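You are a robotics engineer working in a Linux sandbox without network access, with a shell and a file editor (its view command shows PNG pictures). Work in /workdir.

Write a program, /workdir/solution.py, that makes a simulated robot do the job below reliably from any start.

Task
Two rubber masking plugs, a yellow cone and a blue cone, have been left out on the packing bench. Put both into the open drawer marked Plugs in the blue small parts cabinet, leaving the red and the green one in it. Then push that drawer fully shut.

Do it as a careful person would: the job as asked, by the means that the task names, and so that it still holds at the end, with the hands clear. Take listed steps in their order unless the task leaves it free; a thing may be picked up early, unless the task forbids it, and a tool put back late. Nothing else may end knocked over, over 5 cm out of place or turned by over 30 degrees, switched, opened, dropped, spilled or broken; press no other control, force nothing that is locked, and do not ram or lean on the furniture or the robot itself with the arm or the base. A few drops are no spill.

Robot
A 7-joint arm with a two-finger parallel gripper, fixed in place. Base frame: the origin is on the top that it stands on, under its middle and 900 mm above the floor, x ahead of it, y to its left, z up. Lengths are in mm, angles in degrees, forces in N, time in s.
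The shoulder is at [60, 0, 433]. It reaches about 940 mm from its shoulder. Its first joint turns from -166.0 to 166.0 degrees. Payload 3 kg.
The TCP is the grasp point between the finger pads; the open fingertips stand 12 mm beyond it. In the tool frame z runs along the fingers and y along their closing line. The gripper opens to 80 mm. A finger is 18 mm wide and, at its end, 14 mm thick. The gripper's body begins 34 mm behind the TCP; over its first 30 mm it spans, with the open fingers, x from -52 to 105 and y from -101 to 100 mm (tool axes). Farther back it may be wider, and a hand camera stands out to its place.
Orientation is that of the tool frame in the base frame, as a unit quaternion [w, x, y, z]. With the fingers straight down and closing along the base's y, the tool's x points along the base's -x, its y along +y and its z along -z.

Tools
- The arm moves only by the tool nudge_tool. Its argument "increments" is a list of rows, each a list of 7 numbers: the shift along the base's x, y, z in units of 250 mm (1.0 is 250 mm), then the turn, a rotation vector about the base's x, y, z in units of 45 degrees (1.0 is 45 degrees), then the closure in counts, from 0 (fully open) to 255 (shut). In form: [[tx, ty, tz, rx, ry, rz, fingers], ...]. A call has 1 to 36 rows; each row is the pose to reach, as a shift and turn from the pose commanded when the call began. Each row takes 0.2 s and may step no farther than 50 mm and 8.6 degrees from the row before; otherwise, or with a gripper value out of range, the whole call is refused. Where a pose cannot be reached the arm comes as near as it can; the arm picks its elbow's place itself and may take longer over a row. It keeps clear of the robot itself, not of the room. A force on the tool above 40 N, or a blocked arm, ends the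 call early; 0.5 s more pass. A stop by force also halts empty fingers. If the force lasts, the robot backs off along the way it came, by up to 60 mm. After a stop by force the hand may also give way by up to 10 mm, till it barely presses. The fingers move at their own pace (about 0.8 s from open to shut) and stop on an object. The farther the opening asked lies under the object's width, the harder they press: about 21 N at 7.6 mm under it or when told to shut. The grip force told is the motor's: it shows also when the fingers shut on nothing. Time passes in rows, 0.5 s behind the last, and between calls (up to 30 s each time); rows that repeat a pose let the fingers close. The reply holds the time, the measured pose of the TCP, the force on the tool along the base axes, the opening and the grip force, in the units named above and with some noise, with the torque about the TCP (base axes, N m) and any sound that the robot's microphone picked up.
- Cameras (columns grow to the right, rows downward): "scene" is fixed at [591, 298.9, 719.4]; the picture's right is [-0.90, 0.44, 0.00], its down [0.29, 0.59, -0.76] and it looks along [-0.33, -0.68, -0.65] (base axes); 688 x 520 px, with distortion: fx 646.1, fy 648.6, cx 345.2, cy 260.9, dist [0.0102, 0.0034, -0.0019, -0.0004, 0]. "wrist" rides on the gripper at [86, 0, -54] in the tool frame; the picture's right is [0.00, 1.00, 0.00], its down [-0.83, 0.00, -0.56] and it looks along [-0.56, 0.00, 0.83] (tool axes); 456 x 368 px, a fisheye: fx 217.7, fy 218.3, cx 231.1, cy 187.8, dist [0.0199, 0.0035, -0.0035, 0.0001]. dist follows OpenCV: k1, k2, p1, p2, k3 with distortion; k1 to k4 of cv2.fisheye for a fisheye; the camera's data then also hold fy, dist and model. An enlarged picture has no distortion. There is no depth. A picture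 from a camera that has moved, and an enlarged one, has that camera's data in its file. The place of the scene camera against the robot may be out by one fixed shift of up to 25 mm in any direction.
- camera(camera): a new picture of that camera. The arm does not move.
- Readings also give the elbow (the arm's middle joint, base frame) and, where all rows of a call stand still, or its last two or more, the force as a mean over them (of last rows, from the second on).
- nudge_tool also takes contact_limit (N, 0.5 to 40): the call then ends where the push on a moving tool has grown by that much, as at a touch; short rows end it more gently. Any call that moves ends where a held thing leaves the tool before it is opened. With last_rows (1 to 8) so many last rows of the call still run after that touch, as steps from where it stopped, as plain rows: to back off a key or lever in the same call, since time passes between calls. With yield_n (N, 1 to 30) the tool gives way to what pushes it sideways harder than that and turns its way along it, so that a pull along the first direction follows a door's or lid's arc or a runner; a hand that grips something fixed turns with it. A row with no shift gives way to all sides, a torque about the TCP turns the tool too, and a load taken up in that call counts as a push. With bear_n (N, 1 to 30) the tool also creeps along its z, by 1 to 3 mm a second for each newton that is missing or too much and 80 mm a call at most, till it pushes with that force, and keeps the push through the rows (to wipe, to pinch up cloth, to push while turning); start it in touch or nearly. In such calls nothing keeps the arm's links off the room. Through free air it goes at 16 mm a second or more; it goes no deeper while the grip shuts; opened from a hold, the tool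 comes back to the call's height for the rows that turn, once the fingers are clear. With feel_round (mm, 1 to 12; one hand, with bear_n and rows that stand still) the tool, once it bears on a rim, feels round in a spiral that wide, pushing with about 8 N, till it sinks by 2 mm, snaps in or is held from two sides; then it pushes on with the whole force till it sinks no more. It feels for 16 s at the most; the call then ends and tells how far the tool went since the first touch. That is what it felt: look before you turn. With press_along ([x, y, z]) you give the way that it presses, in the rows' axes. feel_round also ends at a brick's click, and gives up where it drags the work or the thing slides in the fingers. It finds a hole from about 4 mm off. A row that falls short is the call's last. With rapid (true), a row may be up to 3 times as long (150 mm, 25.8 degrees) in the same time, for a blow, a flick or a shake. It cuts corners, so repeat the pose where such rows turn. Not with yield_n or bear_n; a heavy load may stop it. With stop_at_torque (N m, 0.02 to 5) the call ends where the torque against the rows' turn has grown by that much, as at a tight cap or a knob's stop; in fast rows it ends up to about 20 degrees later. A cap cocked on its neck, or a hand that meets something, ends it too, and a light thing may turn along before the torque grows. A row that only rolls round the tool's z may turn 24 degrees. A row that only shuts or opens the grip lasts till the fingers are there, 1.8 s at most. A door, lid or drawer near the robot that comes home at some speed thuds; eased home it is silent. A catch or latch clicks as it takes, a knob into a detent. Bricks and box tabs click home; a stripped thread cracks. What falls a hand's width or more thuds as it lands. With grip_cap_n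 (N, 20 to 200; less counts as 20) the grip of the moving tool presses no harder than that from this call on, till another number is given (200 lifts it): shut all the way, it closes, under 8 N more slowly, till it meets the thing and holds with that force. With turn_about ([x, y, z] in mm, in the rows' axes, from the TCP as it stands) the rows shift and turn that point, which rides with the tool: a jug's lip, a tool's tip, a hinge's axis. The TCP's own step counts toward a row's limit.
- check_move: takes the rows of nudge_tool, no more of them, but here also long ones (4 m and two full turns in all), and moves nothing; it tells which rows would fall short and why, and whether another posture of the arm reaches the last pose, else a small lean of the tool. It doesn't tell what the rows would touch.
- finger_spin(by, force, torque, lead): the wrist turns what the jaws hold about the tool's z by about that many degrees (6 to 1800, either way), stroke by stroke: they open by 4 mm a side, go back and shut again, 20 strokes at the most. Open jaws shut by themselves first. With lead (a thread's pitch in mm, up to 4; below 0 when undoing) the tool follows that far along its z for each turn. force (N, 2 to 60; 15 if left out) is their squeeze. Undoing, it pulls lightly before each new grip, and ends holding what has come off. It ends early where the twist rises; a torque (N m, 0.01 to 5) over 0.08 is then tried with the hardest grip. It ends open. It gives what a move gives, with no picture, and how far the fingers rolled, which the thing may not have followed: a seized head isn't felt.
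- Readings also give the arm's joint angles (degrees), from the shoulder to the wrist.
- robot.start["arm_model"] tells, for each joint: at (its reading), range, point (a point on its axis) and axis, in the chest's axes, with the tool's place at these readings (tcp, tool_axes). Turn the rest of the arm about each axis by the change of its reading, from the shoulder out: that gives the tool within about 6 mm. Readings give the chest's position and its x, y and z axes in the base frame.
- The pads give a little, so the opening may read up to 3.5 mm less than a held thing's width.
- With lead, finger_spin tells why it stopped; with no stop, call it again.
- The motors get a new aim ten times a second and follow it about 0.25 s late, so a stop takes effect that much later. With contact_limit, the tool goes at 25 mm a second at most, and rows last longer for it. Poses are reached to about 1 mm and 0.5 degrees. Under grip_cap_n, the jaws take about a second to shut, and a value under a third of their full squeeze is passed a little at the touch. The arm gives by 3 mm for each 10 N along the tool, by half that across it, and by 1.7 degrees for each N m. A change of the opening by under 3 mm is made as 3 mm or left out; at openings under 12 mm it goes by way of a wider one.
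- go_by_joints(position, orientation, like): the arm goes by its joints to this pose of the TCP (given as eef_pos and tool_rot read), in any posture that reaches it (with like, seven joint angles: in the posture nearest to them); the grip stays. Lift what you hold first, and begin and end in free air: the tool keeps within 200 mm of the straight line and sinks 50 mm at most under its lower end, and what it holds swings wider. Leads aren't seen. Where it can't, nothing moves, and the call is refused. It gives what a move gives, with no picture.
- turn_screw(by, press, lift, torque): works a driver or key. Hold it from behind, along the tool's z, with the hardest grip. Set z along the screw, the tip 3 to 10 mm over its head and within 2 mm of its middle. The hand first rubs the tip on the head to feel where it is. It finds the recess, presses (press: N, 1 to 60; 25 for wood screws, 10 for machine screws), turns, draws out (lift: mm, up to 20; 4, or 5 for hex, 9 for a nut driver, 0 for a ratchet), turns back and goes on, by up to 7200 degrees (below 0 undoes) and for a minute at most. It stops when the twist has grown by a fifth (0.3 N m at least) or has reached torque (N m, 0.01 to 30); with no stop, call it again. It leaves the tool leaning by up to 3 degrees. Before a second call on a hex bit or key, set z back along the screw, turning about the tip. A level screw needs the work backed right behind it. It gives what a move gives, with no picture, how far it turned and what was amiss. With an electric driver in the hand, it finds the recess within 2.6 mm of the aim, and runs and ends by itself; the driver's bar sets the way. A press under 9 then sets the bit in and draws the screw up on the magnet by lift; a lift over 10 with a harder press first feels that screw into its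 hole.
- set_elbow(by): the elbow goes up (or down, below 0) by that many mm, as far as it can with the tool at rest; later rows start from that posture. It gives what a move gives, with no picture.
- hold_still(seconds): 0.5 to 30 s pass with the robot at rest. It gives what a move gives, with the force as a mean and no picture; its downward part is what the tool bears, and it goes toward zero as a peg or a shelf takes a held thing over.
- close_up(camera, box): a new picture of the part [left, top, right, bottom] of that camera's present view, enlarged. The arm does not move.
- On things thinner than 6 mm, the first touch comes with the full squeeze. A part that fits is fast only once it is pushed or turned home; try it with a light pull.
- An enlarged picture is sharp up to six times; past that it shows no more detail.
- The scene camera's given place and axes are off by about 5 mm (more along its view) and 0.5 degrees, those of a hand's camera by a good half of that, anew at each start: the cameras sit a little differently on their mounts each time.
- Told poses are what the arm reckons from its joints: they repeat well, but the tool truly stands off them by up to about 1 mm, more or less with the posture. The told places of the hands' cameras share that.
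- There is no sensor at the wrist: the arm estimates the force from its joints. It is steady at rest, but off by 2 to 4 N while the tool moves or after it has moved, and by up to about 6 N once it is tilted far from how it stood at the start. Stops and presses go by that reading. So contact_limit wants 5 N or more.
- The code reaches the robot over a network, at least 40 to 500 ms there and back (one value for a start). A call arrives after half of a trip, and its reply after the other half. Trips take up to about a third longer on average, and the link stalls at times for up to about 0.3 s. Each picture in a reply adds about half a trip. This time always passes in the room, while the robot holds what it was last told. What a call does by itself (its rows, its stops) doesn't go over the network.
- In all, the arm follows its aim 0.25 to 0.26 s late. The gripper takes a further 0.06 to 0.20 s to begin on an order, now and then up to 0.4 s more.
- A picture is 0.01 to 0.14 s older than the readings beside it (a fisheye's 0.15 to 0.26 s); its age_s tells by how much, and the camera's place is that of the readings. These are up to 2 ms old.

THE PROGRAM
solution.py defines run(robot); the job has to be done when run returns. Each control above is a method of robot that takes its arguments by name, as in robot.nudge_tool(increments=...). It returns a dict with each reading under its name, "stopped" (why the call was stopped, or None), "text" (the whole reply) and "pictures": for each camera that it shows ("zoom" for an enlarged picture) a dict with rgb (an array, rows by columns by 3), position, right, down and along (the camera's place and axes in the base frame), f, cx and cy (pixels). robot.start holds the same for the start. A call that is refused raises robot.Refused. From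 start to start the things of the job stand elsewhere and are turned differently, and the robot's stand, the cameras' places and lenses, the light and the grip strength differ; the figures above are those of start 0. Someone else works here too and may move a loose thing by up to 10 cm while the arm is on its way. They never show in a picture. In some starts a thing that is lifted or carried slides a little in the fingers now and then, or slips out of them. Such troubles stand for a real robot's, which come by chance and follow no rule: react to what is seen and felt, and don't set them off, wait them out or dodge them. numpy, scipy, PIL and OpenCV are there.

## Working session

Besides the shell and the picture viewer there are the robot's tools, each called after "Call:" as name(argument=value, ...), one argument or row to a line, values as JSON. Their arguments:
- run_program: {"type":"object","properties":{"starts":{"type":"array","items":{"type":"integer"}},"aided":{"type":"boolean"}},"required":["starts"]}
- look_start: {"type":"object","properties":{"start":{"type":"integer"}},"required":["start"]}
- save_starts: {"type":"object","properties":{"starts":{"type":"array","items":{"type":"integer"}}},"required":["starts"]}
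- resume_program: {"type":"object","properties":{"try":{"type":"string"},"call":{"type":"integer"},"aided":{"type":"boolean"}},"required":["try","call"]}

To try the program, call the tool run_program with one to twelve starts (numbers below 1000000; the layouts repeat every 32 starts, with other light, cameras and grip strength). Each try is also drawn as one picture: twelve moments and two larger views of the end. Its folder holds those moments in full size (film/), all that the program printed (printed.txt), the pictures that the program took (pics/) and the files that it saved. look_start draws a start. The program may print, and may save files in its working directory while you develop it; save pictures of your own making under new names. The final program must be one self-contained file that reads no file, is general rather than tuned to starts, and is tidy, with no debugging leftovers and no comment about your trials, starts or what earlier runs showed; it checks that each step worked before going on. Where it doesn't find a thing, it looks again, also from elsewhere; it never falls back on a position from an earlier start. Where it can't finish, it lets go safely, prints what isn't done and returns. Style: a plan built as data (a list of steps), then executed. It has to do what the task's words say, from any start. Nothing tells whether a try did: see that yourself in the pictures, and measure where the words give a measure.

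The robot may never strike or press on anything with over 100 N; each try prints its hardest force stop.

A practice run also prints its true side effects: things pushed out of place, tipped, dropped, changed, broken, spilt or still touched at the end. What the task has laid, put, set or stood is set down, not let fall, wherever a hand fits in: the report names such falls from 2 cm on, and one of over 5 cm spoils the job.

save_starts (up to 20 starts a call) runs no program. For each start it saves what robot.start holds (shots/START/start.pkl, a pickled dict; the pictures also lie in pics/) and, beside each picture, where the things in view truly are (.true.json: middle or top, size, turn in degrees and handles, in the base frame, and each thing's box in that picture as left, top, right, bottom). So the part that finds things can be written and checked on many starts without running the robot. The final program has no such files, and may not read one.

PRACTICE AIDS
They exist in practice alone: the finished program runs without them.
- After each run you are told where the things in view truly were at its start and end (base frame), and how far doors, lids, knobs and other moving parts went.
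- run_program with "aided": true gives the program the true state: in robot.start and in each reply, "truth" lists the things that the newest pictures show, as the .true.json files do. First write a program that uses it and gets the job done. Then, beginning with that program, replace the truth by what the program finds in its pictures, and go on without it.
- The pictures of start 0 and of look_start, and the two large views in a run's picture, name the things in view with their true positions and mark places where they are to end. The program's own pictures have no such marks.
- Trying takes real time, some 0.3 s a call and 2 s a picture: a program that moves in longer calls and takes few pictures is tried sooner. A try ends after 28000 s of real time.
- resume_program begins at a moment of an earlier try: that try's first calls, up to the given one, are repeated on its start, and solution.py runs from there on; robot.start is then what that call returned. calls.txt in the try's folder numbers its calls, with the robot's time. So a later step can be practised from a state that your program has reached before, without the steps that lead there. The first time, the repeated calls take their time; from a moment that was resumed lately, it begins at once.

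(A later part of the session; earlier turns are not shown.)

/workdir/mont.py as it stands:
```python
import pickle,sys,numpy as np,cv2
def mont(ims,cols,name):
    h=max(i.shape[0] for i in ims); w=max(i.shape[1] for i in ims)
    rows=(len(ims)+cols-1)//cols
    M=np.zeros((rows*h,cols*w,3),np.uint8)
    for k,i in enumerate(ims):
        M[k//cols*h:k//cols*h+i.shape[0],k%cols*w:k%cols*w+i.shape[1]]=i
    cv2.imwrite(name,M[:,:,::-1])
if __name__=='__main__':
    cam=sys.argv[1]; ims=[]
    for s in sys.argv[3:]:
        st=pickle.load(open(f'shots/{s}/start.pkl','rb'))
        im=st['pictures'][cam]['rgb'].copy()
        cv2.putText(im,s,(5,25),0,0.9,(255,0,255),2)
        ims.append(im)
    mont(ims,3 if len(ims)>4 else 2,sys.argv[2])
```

View /workdir/v/a.png

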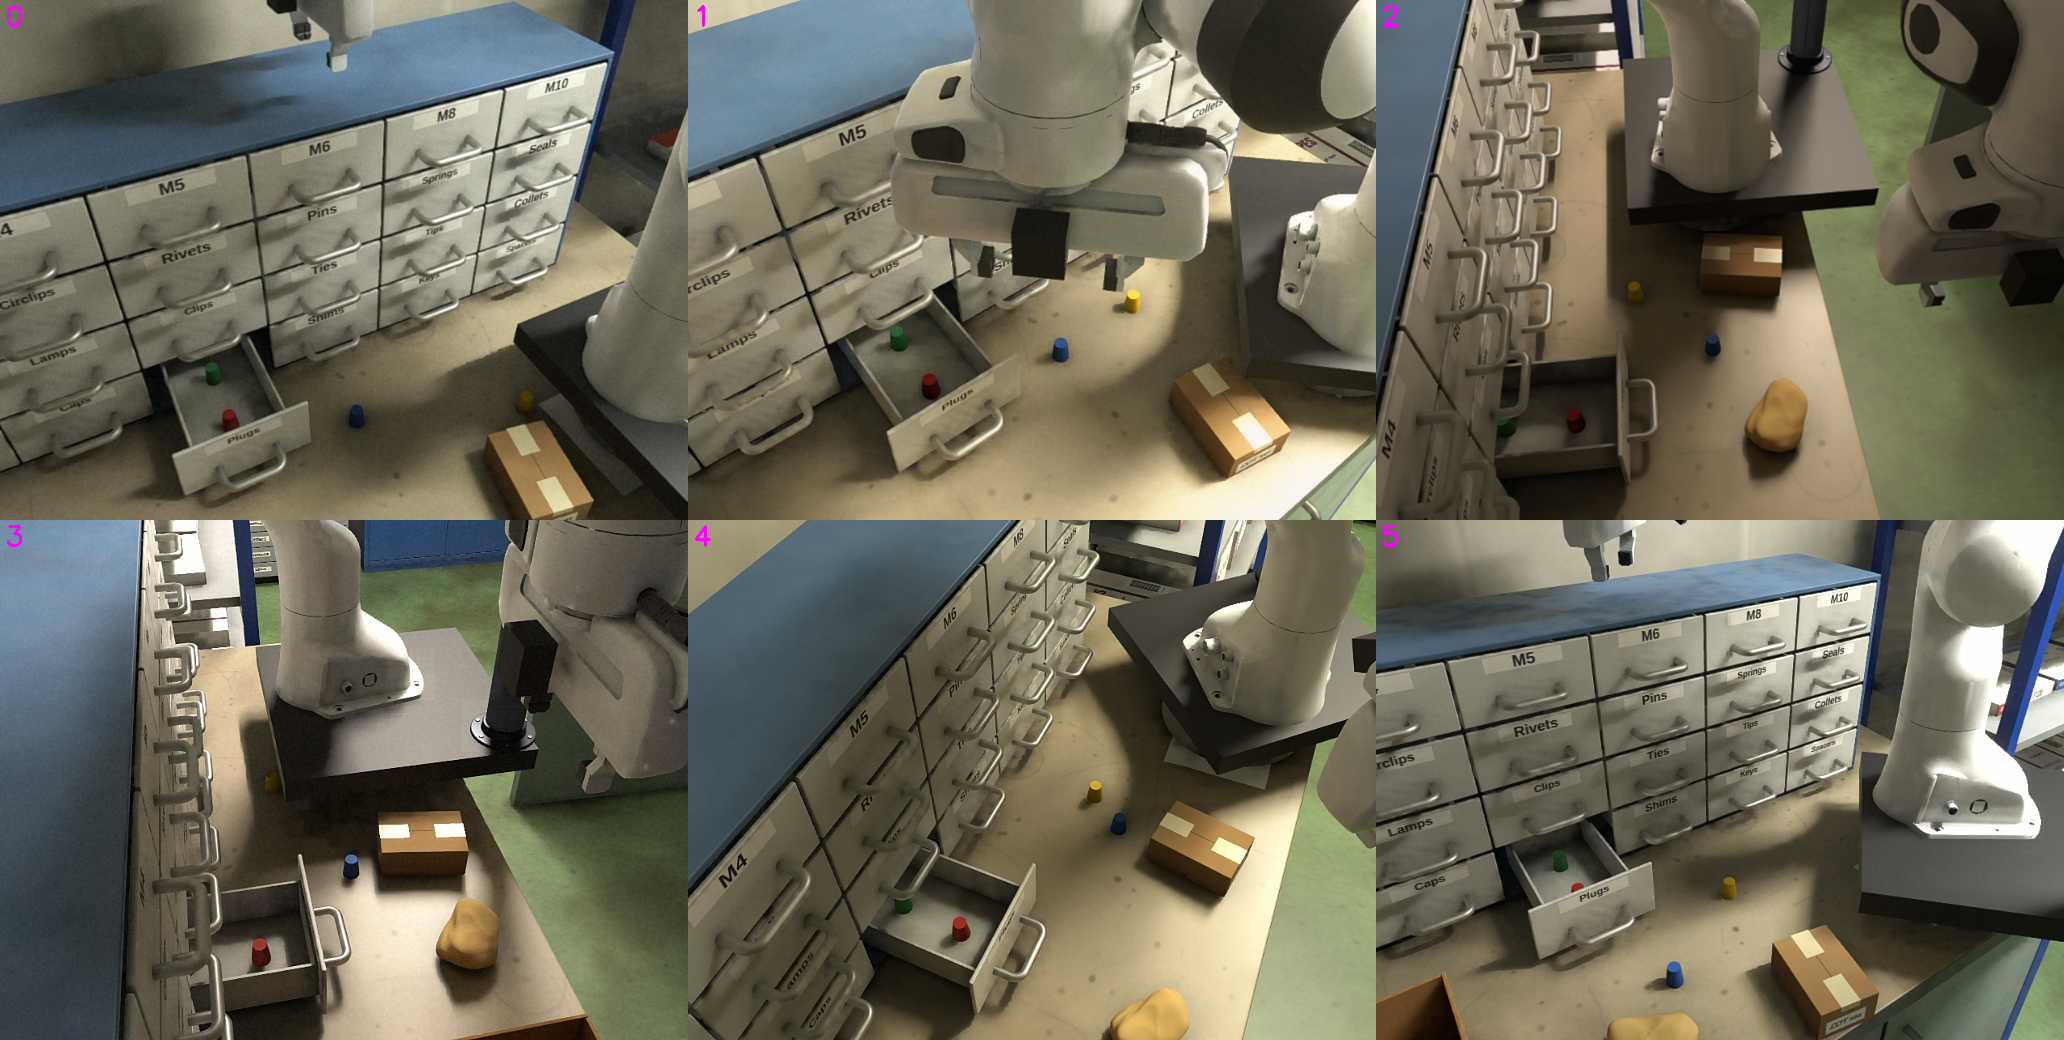

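View /workdir/v/b.png

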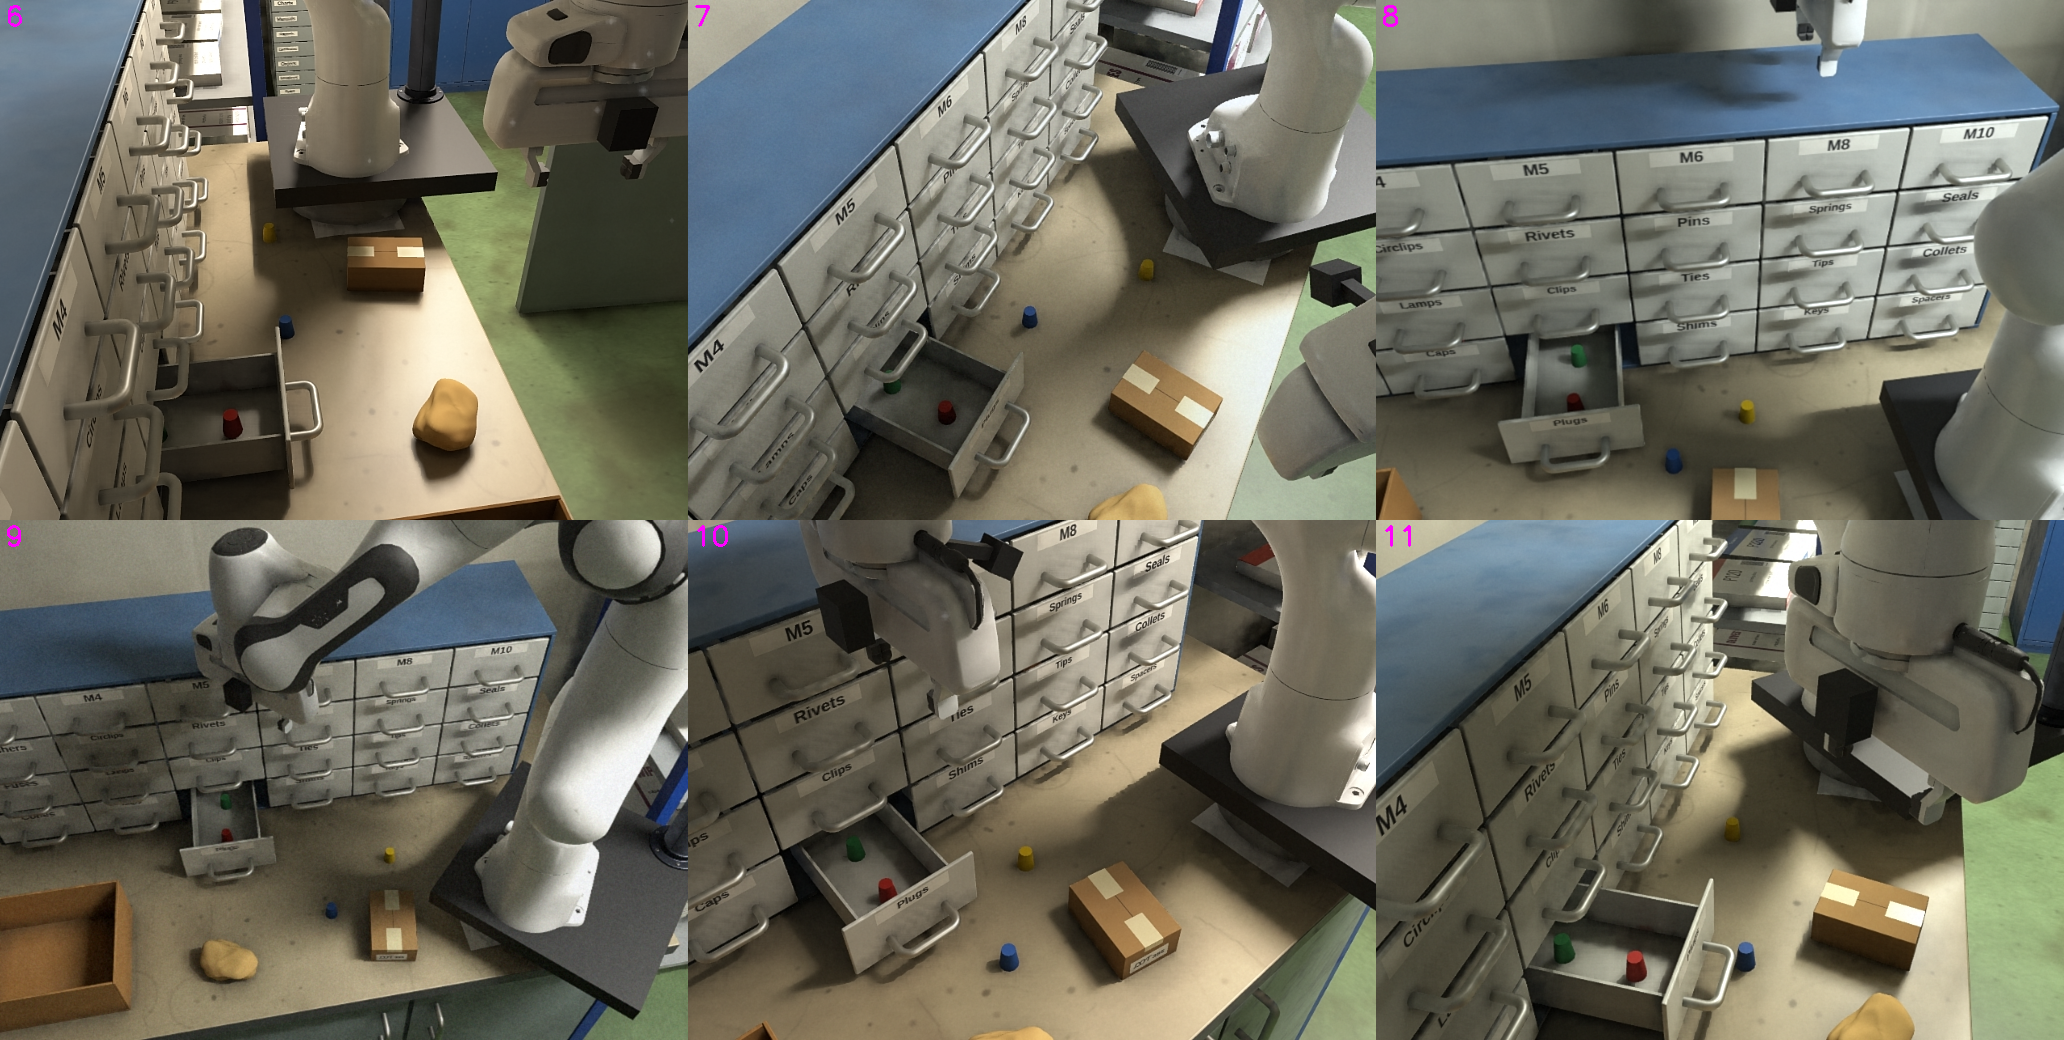

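```bash
cd /workdir; python3 mont.py scene v/d.png 18 19 20 21 22 23;python3 mont.py scene v/e.png 24 25 26 27 28 29; cat > summ2.py <<'EOF'
import json,pickle,glob,os,numpy as np
np.set_printoptions(precision=0,suppress=True,linewidth=200)
for s in sorted(int(x) for x in os.listdir('shots')):
    st=pickle.load(open(f'shots/{s}/start.pkl','rb'))
    T=json.load(open(f'shots/{s}/pics/000_scene.true.json'))['things']
    d=[t for t in T if t['name']=='plugs parts drawer'][0]
    a=np.array(d['axis'][:2]);a/=np.linalg.norm(a); u=np.array([a[1],-a[0]]); o=np.array(d['centre'][:2])
    L=lambda p:np.array([(np.array(p[:2])-o)@u,(np.array(p[:2])-o)@a])
    cones=[t for t in T if t['name']=='masking cone' and t['centre'][2]<20]
    box=[t for t in T if t['name']=='sample box']
    print(s,'ax',round(np.degrees(np.arctan2(a[1],a[0]))),'now',d['now'],'robot',L([0,0]),'cones',[(L(c['centre']).tolist().__repr__() if 0 else str(L(c['centre'])),c['centre'][:2], round(np.hypot(c['centre'][0]-60,c['centre'][1]))) for c in cones],'box',[L(b['centre']) for b in box],'eef',L(st['eef_pos']),st['eef_pos'][2])
EOF
python3 summ2.py
```

```text
0 ax 90 now 130.0 robot [-513.  211.] cones [('[-354.  137.]', [159.0, -74.0], 124), ('[-148.   57.]', [365.0, -154.0], 342)] box [] eef [-207. -157.] 412.0
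1 ax 45 now 130.0 robot [-463.  211.] cones [('[-279.   40.]', [9.0, -251.0], 256), ('[-158.   45.]', [98.0, -334.0], 336)] box [array([-245.,  231.])] eef [-39. 166.] 341.4
2 ax 90 now 130.0 robot [-413.  211.] cones [('[-193.   80.]', [220.0, -131.0], 207), ('[-97. 178.]', [316.0, -33.0], 258)] box [array([-218.,  231.])] eef [ 67. 396.] 314.0
3 ax 180 now 130.0 robot [-413.  211.] cones [('[-307.   56.]', [155.0, 106.0], 142), ('[-120.  135.]', [76.0, 293.0], 293)] box [array([-134.,  231.])] eef [112. 237.] 378.3
4 ax 45 now 130.0 robot [-513.  211.] cones [('[-271.   73.]', [73.0, -269.0], 269), ('[-232.  122.]', [135.0, -262.0], 273)] box [array([-230.,  231.])] eef [-58. 379.] 379.2
5 ax 135 now 130.0 robot [-513.  211.] cones [('[-185.   88.]', [319.0, 145.0], 297), ('[-47. 177.]', [354.0, 305.0], 424)] box [] eef [-157. -144.] 411.8
6 ax 90 now 130.0 robot [-513.  211.] cones [('[-385.   68.]', [128.0, -143.0], 158), ('[-163.   77.]', [350.0, -134.0], 319)] box [array([-265.,  231.])] eef [-20. 360.] 301.9
7 ax 45 now 130.0 robot [-513.  211.] cones [('[-322.  136.]', [81.0, -188.0], 189), ('[-175.   25.]', [107.0, -370.0], 373)] box [array([-131.,  231.])] eef [ -5. 391.] 320.4
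8 ax 90 now 130.0 robot [-513.  211.] cones [('[-214.   35.]', [299.0, -176.0], 297), ('[-113.   92.]', [400.0, -119.0], 360)] box [] eef [-317. -156.] 412.2
9 ax 45 now 130.0 robot [-513.  211.] cones [('[-286.   86.]', [72.0, -249.0], 249), ('[-161.  180.]', [226.0, -271.0], 318)] box [] eef [-85.   4.] 332.1
10 ax 90 now 130.0 robot [-513.  211.] cones [('[-161.   57.]', [352.0, -154.0], 330), ('[-58. 153.]', [455.0, -58.0], 399)] box [] eef [-27.  80.] 356.7
11 ax 135 now 130.0 robot [-513.  211.] cones [('[-255.   45.]', [300.0, 65.0], 249), ('[-54. 109.]', [397.0, 252.0], 421)] box [array([-132.,  231.])] eef [ -2. 215.] 307.0
12 ax 90 now 130.0 robot [-563.  161.] cones [('[-178.   69.]', [385.0, -92.0], 338), ('[-117.   69.]', [446.0, -92.0], 397)] box [array([-183.,  179.])] eef [-57. 146.] 383.2
13 ax 45 now 130.0 robot [-513.  211.] cones [('[-306.  211.]', [146.0, -146.0], 169), ('[-115.   86.]', [193.0, -370.0], 393)] box [] eef [-241. -191.] 412.1
14 ax 90 now 130.0 robot [-513.  211.] cones [('[-288.   27.]', [225.0, -184.0], 247), ('[-139.  101.]', [374.0, -110.0], 333)] box [array([-224.,  231.])] eef [-44. 336.] 384.7
15 ax 45 now 130.0 robot [-413.  211.] cones [('[-52. 193.]', [243.0, -268.0], 325), ('[-23. 141.]', [227.0, -325.0], 365)] box [] eef [-31.  -2.] 362.2
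16 ax 90 now 130.0 robot [-563.  161.] cones [('[-244.  119.]', [319.0, -42.0], 262), ('[-195.   35.]', [368.0, -126.0], 333)] box [array([-265.,  231.])] eef [-88. 260.] 410.7
17 ax 45 now 130.0 robot [-563.  211.] cones [('[-234.   91.]', [148.0, -317.0], 329), ('[-123.   52.]', [199.0, -423.0], 445)] box [array([-223.,  231.])] eef [-89. 174.] 333.5
18 ax 90 now 130.0 robot [-513.  211.] cones [('[-166.  169.]', [347.0, -42.0], 290), ('[-111.  127.]', [402.0, -84.0], 352)] box [array([-183.,  284.])] eef [-20. 446.] 337.9
19 ax 135 now 130.0 robot [-412.  211.] cones [('[-270.  150.]', [144.0, 57.0], 102), ('[-68. 134.]', [298.0, 189.0], 304)] box [array([-141.,  231.])] eef [ 84. 311.] 331.2
20 ax 45 now 130.0 robot [-564.  211.] cones [('[-240.  139.]', [178.0, -280.0], 304), ('[-151.   59.]', [184.0, -399.0], 418)] box [array([-245.,  232.])] eef [-200.   73.] 408.9
21 ax 45 now 130.0 robot [-413.  211.] cones [('[-267.   90.]', [18.0, -189.0], 194), ('[-129.   35.]', [76.0, -325.0], 325)] box [] eef [-45.  28.] 325.2
22 ax 45 now 130.0 robot [-413.  211.] cones [('[-223.  126.]', [74.0, -194.0], 195), ('[-153.  181.]', [163.0, -205.0], 229)] box [] eef [ 66. 287.] 397.9
23 ax 90 now 130.0 robot [-513.  161.] cones [('[-283.   89.]', [230.0, -72.0], 185), ('[-184.  137.]', [329.0, -24.0], 270)] box [] eef [-158. -217.] 412.1
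24 ax 90 now 130.0 robot [-563.  211.] cones [('[-225.   23.]', [338.0, -188.0], 336), ('[-173.   33.]', [390.0, -178.0], 375)] box [array([-183.,  195.])] eef [-40. 324.] 349.0
25 ax 135 now 130.0 robot [-564.  211.] cones [('[-277.  134.]', [257.0, 148.0], 246), ('[-105.  211.]', [325.0, 324.0], 419)] box [] eef [-133.  -59.] 380.5
26 ax 90 now 130.0 robot [-513.  211.] cones [('[-233.   52.]', [280.0, -159.0], 271), ('[-181.   67.]', [332.0, -144.0], 308)] box [] eef [-122.  -77.] 396.2
27 ax 45 now 130.0 robot [-413.  211.] cones [('[-315.   27.]', [-61.0, -199.0], 233), ('[-182.   27.]', [33.0, -293.0], 294)] box [] eef [ 85. 193.] 410.4
28 ax 45 now 130.0 robot [-513.  211.] cones [('[-271.   35.]', [46.0, -296.0], 296), ('[-219.  129.]', [149.0, -266.0], 280)] box [] eef [-176.   -0.] 364.3
29 ax 45 now 130.0 robot [-413.  211.] cones [('[-188.  177.]', [135.0, -183.0], 198), ('[-54.  78.]', [160.0, -348.0], 362)] box [] eef [ -63. -183.] 412.2
30 ax 135 now 130.0 robot [-513.  211.] cones [('[-192.   30.]', [355.0, 99.0], 311), ('[-42. 203.]', [339.0, 327.0], 430)] box [array([-183.,  180.])] eef [-84. 231.] 361.7
31 ax 90 now 130.0 robot [-513.  211.] cones [('[-187.  137.]', [326.0, -74.0], 276), ('[-93.  50.]', [420.0, -161.0], 394)] box [array([-139.,  231.])] eef [-30. 263.] 344.6
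```

View /workdir/v/c.png

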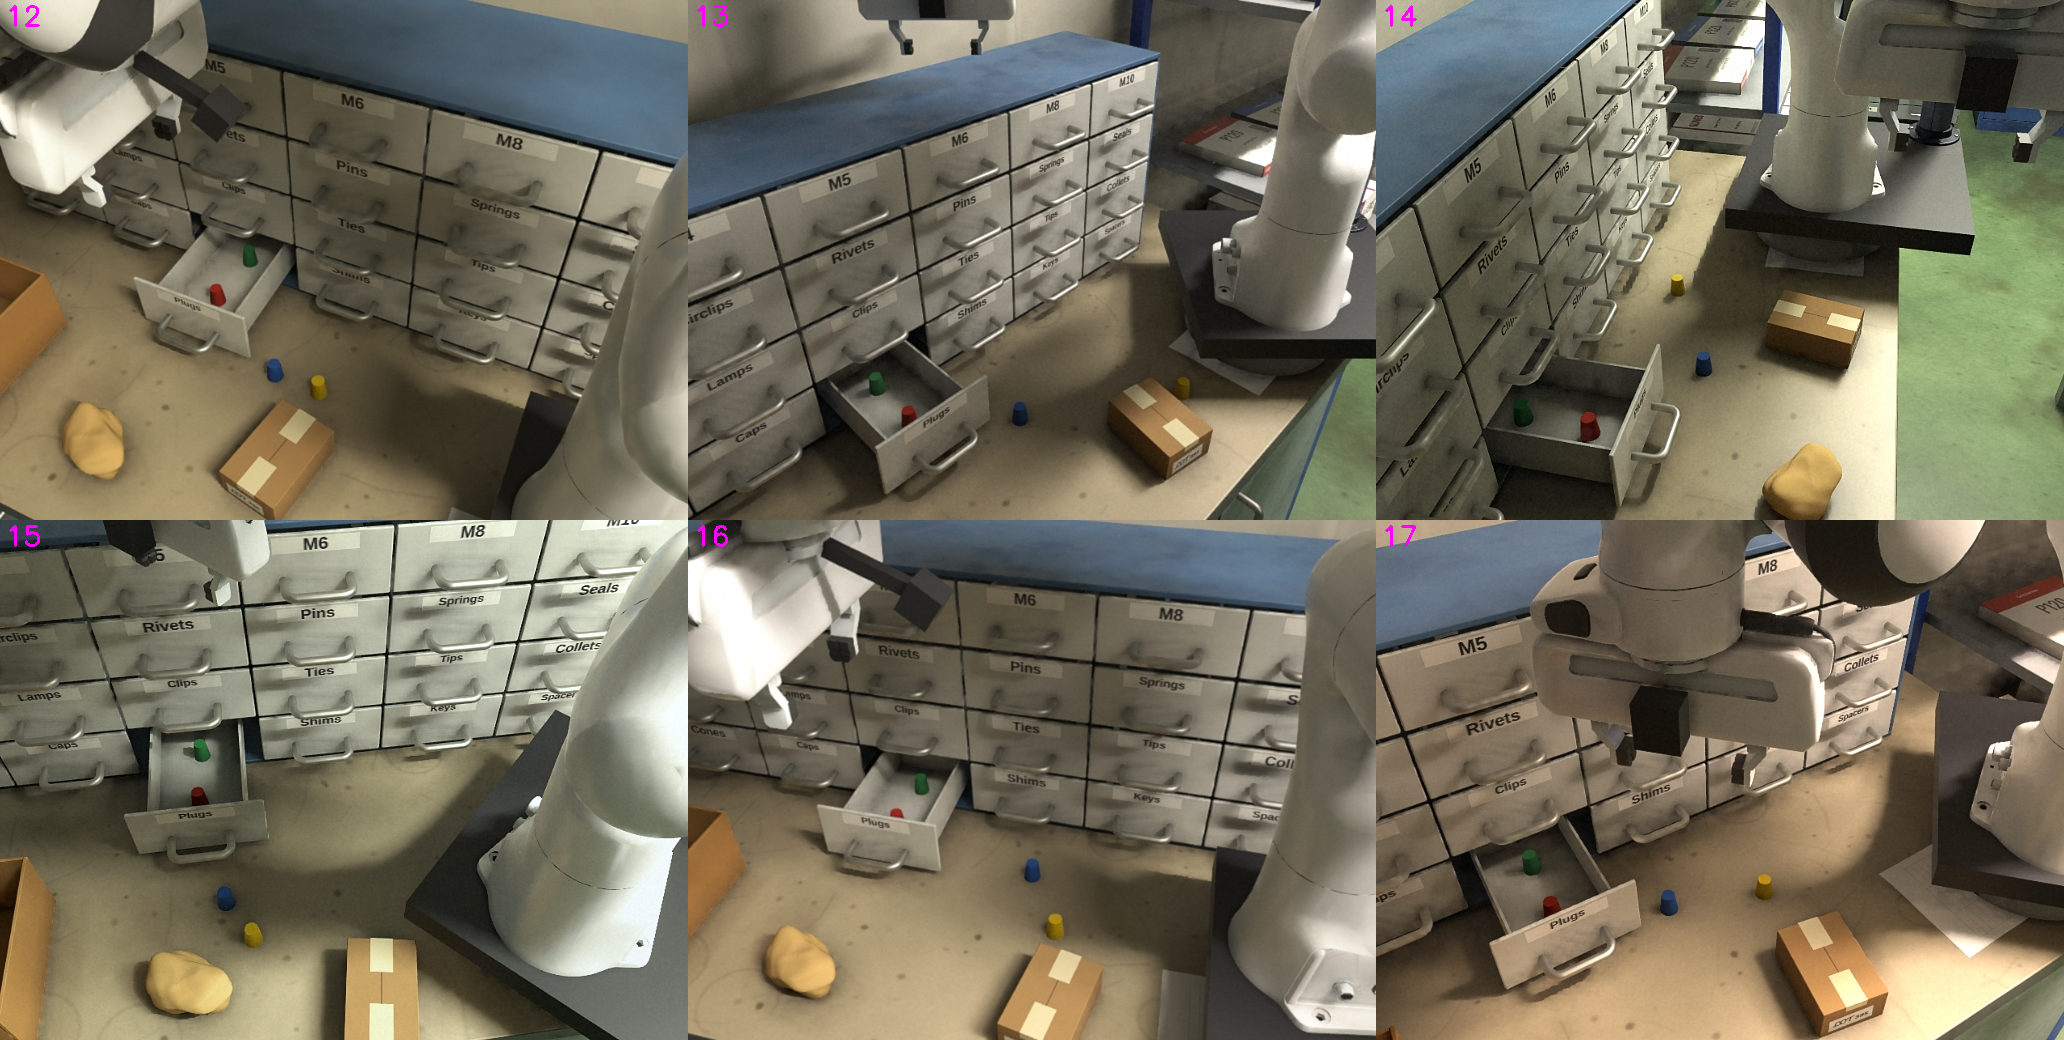

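View /workdir/v/d.png

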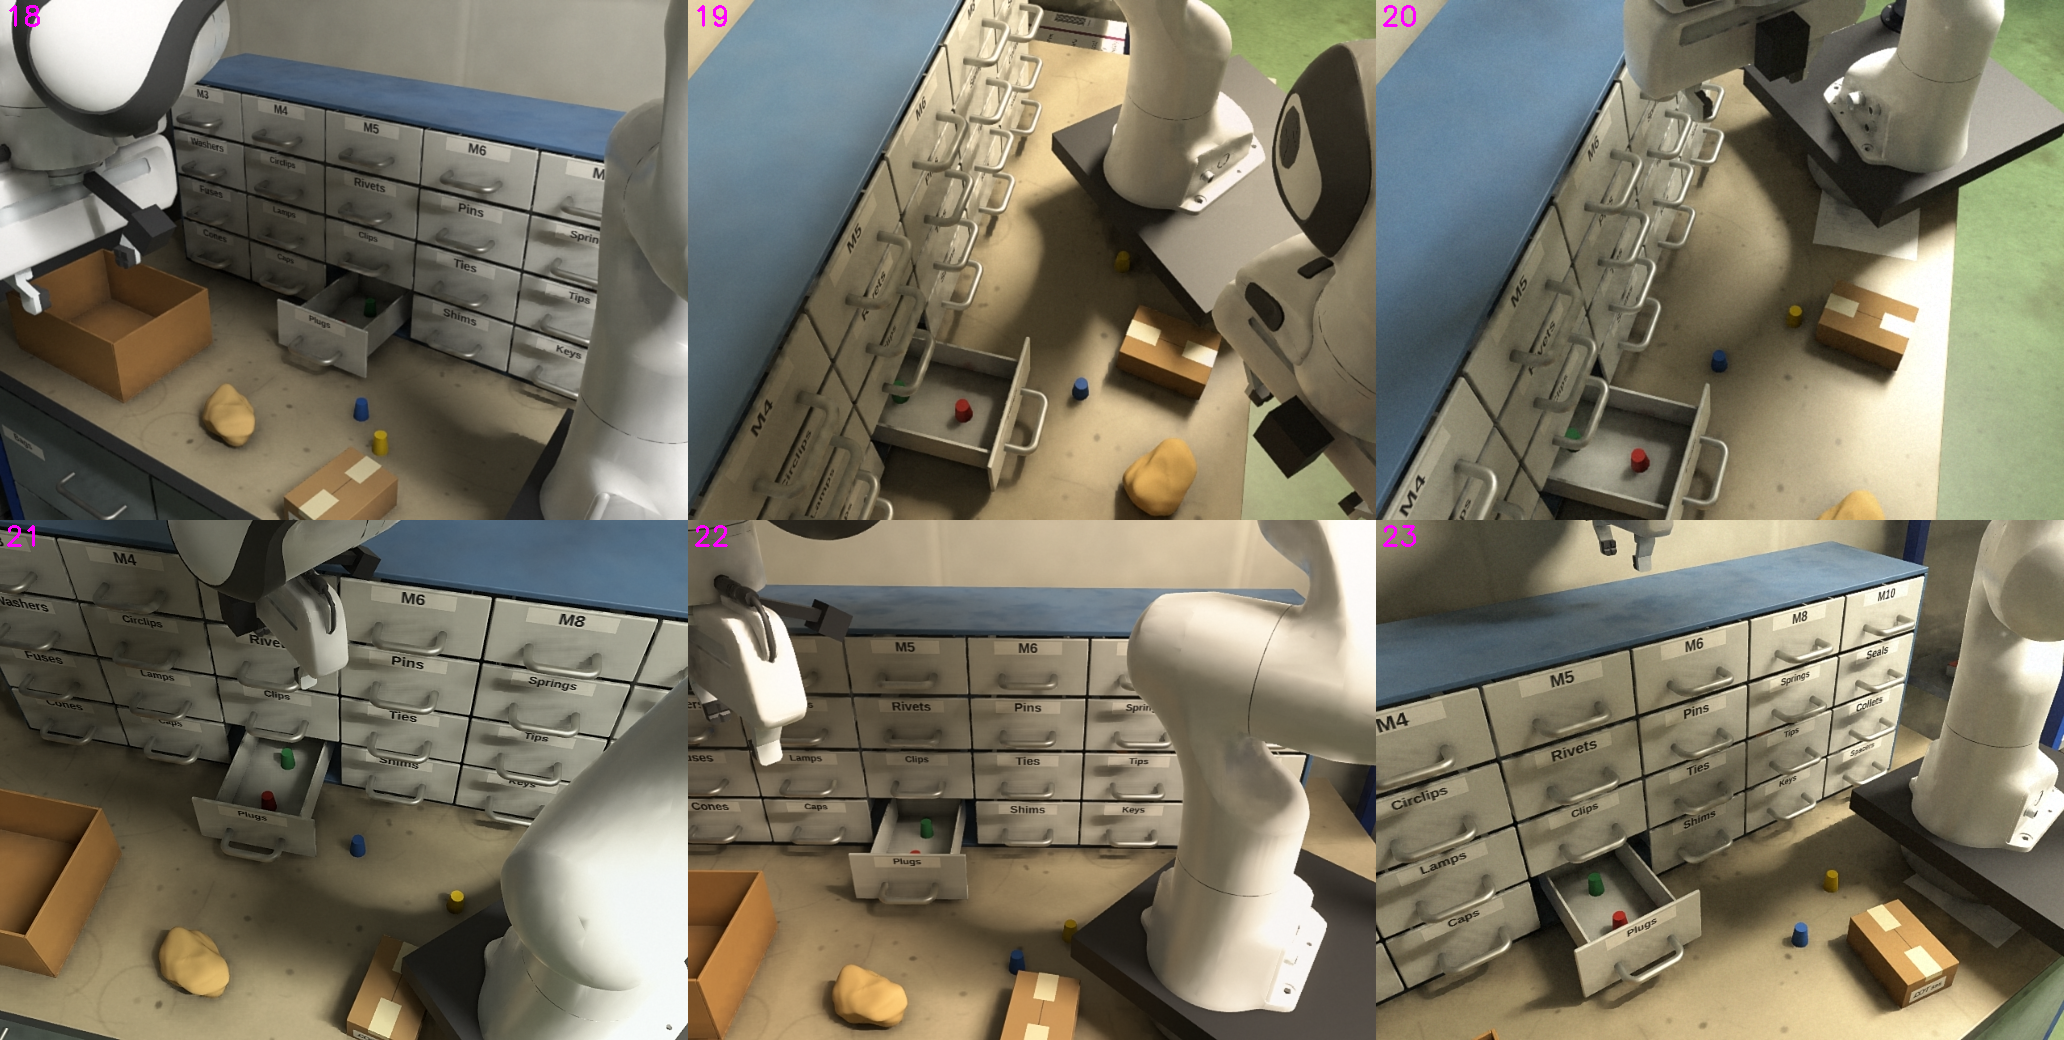

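```bash
cd /workdir; python3 - <<'EOF'
import pickle,numpy as np
for s in range(32):
    st=pickle.load(open(f'shots/{s}/start.pkl','rb'))
    m=st['arm_model']; w=st['pictures']['wrist']; c=st['pictures']['scene']
    print(s,m['point'][0],m['axis'][0],m['at'],m['range'][0],m['range'][6],'wf',w['f'],w['rgb'].shape,np.round(np.array(w['position'])-st['eef_pos'],1),w['along'],c['model'],c['dist'][:2])
EOF
python3 mont.py scene v/e.png 24 25 26 27 28 29; python3 mont.py wrist v/w.png 1 2 3 4 6 7 9 10 11
```

```text
0 [60.0, 0.0, 0.0] [0.0, 0.0, 1.0] [-54.05, -16.78, -2.12, 139.83, -0.76, 56.93, -55.67] [-164.0, 164.0] [-209.0, 119.0] wf 217.7 (368, 456, 3) [-85.7   1.   53.8] [ 0.5629 -0.0016 -0.8266] radial [0.0102 0.0034]
1 [60.0, 0.0, 0.0] [0.0, 0.0, 1.0] [-57.3, -19.59, -0.67, 153.99, -0.31, 45.63, -57.74] [-164.0, 164.0] [-209.0, 119.0] wf 217.7 (368, 456, 3) [-85.8   1.   54.2] [ 0.5606 -0.     -0.8281] radial [0.0102 0.0034]
2 [60.0, 0.0, 0.0] [0.0, 0.0, 1.0] [21.17, -4.93, 2.57, 143.56, 0.33, 41.38, 23.5] [-164.0, 164.0] [-209.0, 119.0] wf 217.7 (368, 456, 3) [-87.3  -0.5  54.1] [ 5.612e-01  3.000e-04 -8.277e-01] radial [0.0102 0.0034]
3 [60.0, 0.0, 0.0] [0.0, 0.0, 1.0] [99.24, 0.62, 0.04, 126.01, -0.01, 53.28, 99.3] [-164.0, 164.0] [-209.0, 119.0] wf 217.7 (368, 456, 3) [-86.5   1.2  54.2] [ 0.5622  0.001  -0.827 ] radial [0.0102 0.0034]
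4 [60.0, 0.0, 0.0] [0.0, 0.0, 1.0] [6.53, -19.5, -34.0, 144.23, -13.48, 52.96, -17.77] [-164.0, 164.0] [-209.0, 119.0] wf 217.7 (368, 456, 3) [-85.8   0.9  54.1] [ 0.5615  0.0011 -0.8275] radial [0.0102 0.0034]
5 [60.0, 0.0, 0.0] [0.0, 0.0, 1.0] [0.23, -16.67, -0.21, 139.75, -0.07, 56.94, 0.08] [-164.0, 164.0] [-209.0, 119.0] wf 217.7 (368, 456, 3) [-86.9   0.4  54.2] [ 5.632e-01  6.000e-04 -8.263e-01] radial [0.0102 0.0034]
6 [60.0, 0.0, 0.0] [0.0, 0.0, 1.0] [16.73, -3.58, 2.21, 144.18, 0.23, 39.41, 18.71] [-164.0, 164.0] [-209.0, 119.0] wf 217.7 (368, 456, 3) [-85.   -1.2  54.2] [ 5.632e-01 -1.000e-04 -8.263e-01] radial [0.0102 0.0034]
7 [60.0, 0.0, 0.0] [0.0, 0.0, 1.0] [-28.17, -1.43, -0.49, 138.24, -0.04, 43.22, -28.64] [-164.0, 164.0] [-209.0, 119.0] wf 217.7 (368, 456, 3) [-87.   -0.6  54.1] [ 5.627e-01  5.000e-04 -8.267e-01] radial [0.0102 0.0034]
8 [60.0, 0.0, 0.0] [0.0, 0.0, 1.0] [-69.41, -26.29, -0.34, 148.29, -0.05, 58.07, -69.6] [-164.0, 164.0] [-209.0, 119.0] wf 217.7 (368, 456, 3) [-87.7   0.1  53.7] [ 0.563   0.0014 -0.8265] radial [0.0102 0.0034]
9 [60.0, 0.0, 0.0] [0.0, 0.0, 1.0] [-77.71, -6.86, -0.34, 142.61, -0.06, 44.28, -77.95] [-164.0, 164.0] [-209.0, 119.0] wf 217.7 (368, 456, 3) [-85.4   0.3  54.3] [ 0.5626  0.0019 -0.8268] radial [0.0102 0.0034]
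10 [60.0, 0.0, 0.0] [0.0, 0.0, 1.0] [20.49, -14.52, -37.42, 143.32, -11.58, 48.89, -8.34] [-164.0, 164.0] [-209.0, 119.0] wf 217.7 (368, 456, 3) [-87.4  -0.3  54.1] [ 0.5628  0.0013 -0.8266] radial [0.0102 0.0034]
11 [60.0, 0.0, 0.0] [0.0, 0.0, 1.0] [49.44, -2.19, 1.17, 141.61, 0.05, 40.58, 50.51] [-164.0, 164.0] [-209.0, 119.0] wf 217.7 (368, 456, 3) [-87.1  -0.8  53.9] [ 5.618e-01 -2.000e-04 -8.273e-01] radial [0.0102 0.0034]
12 [60.0, 0.0, 0.0] [0.0, 0.0, 1.0] [0.39, -13.93, -2.25, 141.58, -0.69, 52.35, -1.41] [-164.0, 164.0] [-209.0, 119.0] wf 217.7 (368, 456, 3) [-85.8  -1.2  54.1] [ 0.5627  0.0017 -0.8267] radial [0.0102 0.0034]
13 [60.0, 0.0, 0.0] [0.0, 0.0, 1.0] [-107.04, -6.85, -0.71, 129.47, -0.11, 57.36, -107.67] [-164.0, 164.0] [-209.0, 119.0] wf 217.7 (368, 456, 3) [-86.8  -0.7  54.1] [ 5.611e-01  4.000e-04 -8.277e-01] radial [0.0102 0.0034]
14 [60.0, 0.0, 0.0] [0.0, 0.0, 1.0] [15.15, -17.43, 1.86, 144.84, 0.73, 52.54, 16.38] [-164.0, 164.0] [-209.0, 119.0] wf 217.7 (368, 456, 3) [-86.9   0.5  53.7] [ 5.633e-01  5.000e-04 -8.263e-01] radial [0.0102 0.0034]
15 [60.0, 0.0, 0.0] [0.0, 0.0, 1.0] [-81.79, -15.91, -0.13, 147.02, -0.13, 48.85, -81.88] [-164.0, 164.0] [-209.0, 119.0] wf 217.7 (368, 456, 3) [-87.6   1.   54.2] [ 0.5618 -0.0012 -0.8273] radial [0.0102 0.0034]
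16 [60.0, 0.0, 0.0] [0.0, 0.0, 1.0] [12.0, -19.59, 1.38, 142.68, 0.57, 56.95, 13.03] [-164.0, 164.0] [-209.0, 119.0] wf 217.7 (368, 456, 3) [-85.5   1.   54.3] [ 0.5597  0.0015 -0.8287] radial [0.0102 0.0034]
17 [60.0, 0.0, 0.0] [0.0, 0.0, 1.0] [-55.51, -10.32, 0.04, 146.17, 0.02, 44.19, -55.55] [-164.0, 164.0] [-209.0, 119.0] wf 217.7 (368, 456, 3) [-85.3   0.   54. ] [ 0.5626  0.0023 -0.8268] radial [0.0102 0.0034]
18 [60.0, 0.0, 0.0] [0.0, 0.0, 1.0] [26.99, -2.16, 1.53, 136.06, 0.1, 46.16, 28.48] [-164.0, 164.0] [-209.0, 119.0] wf 217.7 (368, 456, 3) [-86.   -0.8  54.5] [ 0.56    0.0013 -0.8285] radial [0.0102 0.0034]
19 [60.0, 0.0, 0.0] [0.0, 0.0, 1.0] [59.68, -4.16, 2.69, 139.64, 0.24, 44.5, 62.2] [-164.0, 164.0] [-209.0, 119.0] wf 217.7 (368, 456, 3) [-85.   -0.9  54. ] [ 5.629e-01 -5.000e-04 -8.264e-01] radial [0.0102 0.0034]
20 [60.0, 0.0, 0.0] [0.0, 0.0, 1.0] [-74.37, -30.62, 0.03, 152.24, -0.01, 58.41, -74.37] [-164.0, 164.0] [-209.0, 119.0] wf 217.7 (368, 456, 3) [-85.8  -0.5  54. ] [ 0.5628 -0.0009 -0.8266] radial [0.0102 0.0034]
21 [60.0, 0.0, 0.0] [0.0, 0.0, 1.0] [-79.54, -16.9, -0.04, 154.39, -0.16, 42.38, -79.66] [-164.0, 164.0] [-209.0, 119.0] wf 217.7 (368, 456, 3) [-85.3   0.6  54.2] [ 5.618e-01 -1.000e-04 -8.272e-01] radial [0.0102 0.0034]
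22 [60.0, 0.0, 0.0] [0.0, 0.0, 1.0] [9.82, -24.91, -48.1, 141.03, -21.65, 58.15, -23.68] [-164.0, 164.0] [-209.0, 119.0] wf 217.7 (368, 456, 3) [-84.8  -0.5  54.3] [ 0.5623  0.0013 -0.8269] radial [0.0102 0.0034]
23 [60.0, 0.0, 0.0] [0.0, 0.0, 1.0] [-50.86, -10.43, -1.19, 133.36, -0.22, 57.06, -51.84] [-164.0, 164.0] [-209.0, 119.0] wf 217.7 (368, 456, 3) [-87.5   0.7  54. ] [ 0.5631 -0.0015 -0.8263] radial [0.0102 0.0034]
24 [60.0, 0.0, 0.0] [0.0, 0.0, 1.0] [11.41, -5.69, 2.29, 138.38, 0.3, 47.3, 13.54] [-164.0, 164.0] [-209.0, 119.0] wf 217.7 (368, 456, 3) [-85.4  -0.4  53.8] [ 0.5617 -0.0011 -0.8273] radial [0.0102 0.0034]
25 [60.0, 0.0, 0.0] [0.0, 0.0, 1.0] [12.69, -13.04, 1.88, 141.13, 0.55, 51.89, 14.16] [-164.0, 164.0] [-209.0, 119.0] wf 217.7 (368, 456, 3) [-87.5  -0.7  53.9] [ 5.623e-01 -2.000e-04 -8.270e-01] radial [0.0102 0.0034]
26 [60.0, 0.0, 0.0] [0.0, 0.0, 1.0] [9.71, -24.8, -48.5, 141.1, -21.78, 57.92, -24.06] [-164.0, 164.0] [-209.0, 119.0] wf 217.7 (368, 456, 3) [-85.1  -0.2  54.2] [ 0.5615 -0.0011 -0.8275] radial [0.0102 0.0034]
27 [60.0, 0.0, 0.0] [0.0, 0.0, 1.0] [-52.33, -13.64, -0.19, 136.96, -0.06, 56.67, -52.51] [-164.0, 164.0] [-209.0, 119.0] wf 217.7 (368, 456, 3) [-86.7   1.1  54. ] [ 5.619e-01 -2.000e-04 -8.272e-01] radial [0.0102 0.0034]
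28 [60.0, 0.0, 0.0] [0.0, 0.0, 1.0] [-84.86, -22.7, -1.06, 152.95, -0.49, 49.75, -85.35] [-164.0, 164.0] [-209.0, 119.0] wf 217.7 (368, 456, 3) [-87.3   0.2  53.8] [ 5.637e-01 -8.000e-04 -8.260e-01] radial [0.0102 0.0034]
29 [60.0, 0.0, 0.0] [0.0, 0.0, 1.0] [-99.66, -1.25, -0.18, 122.95, -0.01, 58.29, -99.85] [-164.0, 164.0] [-209.0, 119.0] wf 217.7 (368, 456, 3) [-87.6   0.6  53.8] [ 0.5626  0.0013 -0.8268] radial [0.0102 0.0034]
30 [60.0, 0.0, 0.0] [0.0, 0.0, 1.0] [51.68, -21.96, 2.57, 152.69, 1.28, 49.31, 53.26] [-164.0, 164.0] [-209.0, 119.0] wf 217.7 (368, 456, 3) [-85.1   0.1  54. ] [ 5.615e-01 -6.000e-04 -8.275e-01] radial [0.0102 0.0034]
31 [60.0, 0.0, 0.0] [0.0, 0.0, 1.0] [4.88, -13.84, 2.1, 147.92, 0.67, 45.88, 6.48] [-164.0, 164.0] [-209.0, 119.0] wf 217.7 (368, 456, 3) [-87.4  -1.1  54.1] [ 5.623e-01 -6.000e-04 -8.270e-01] radial [0.0102 0.0034]
```

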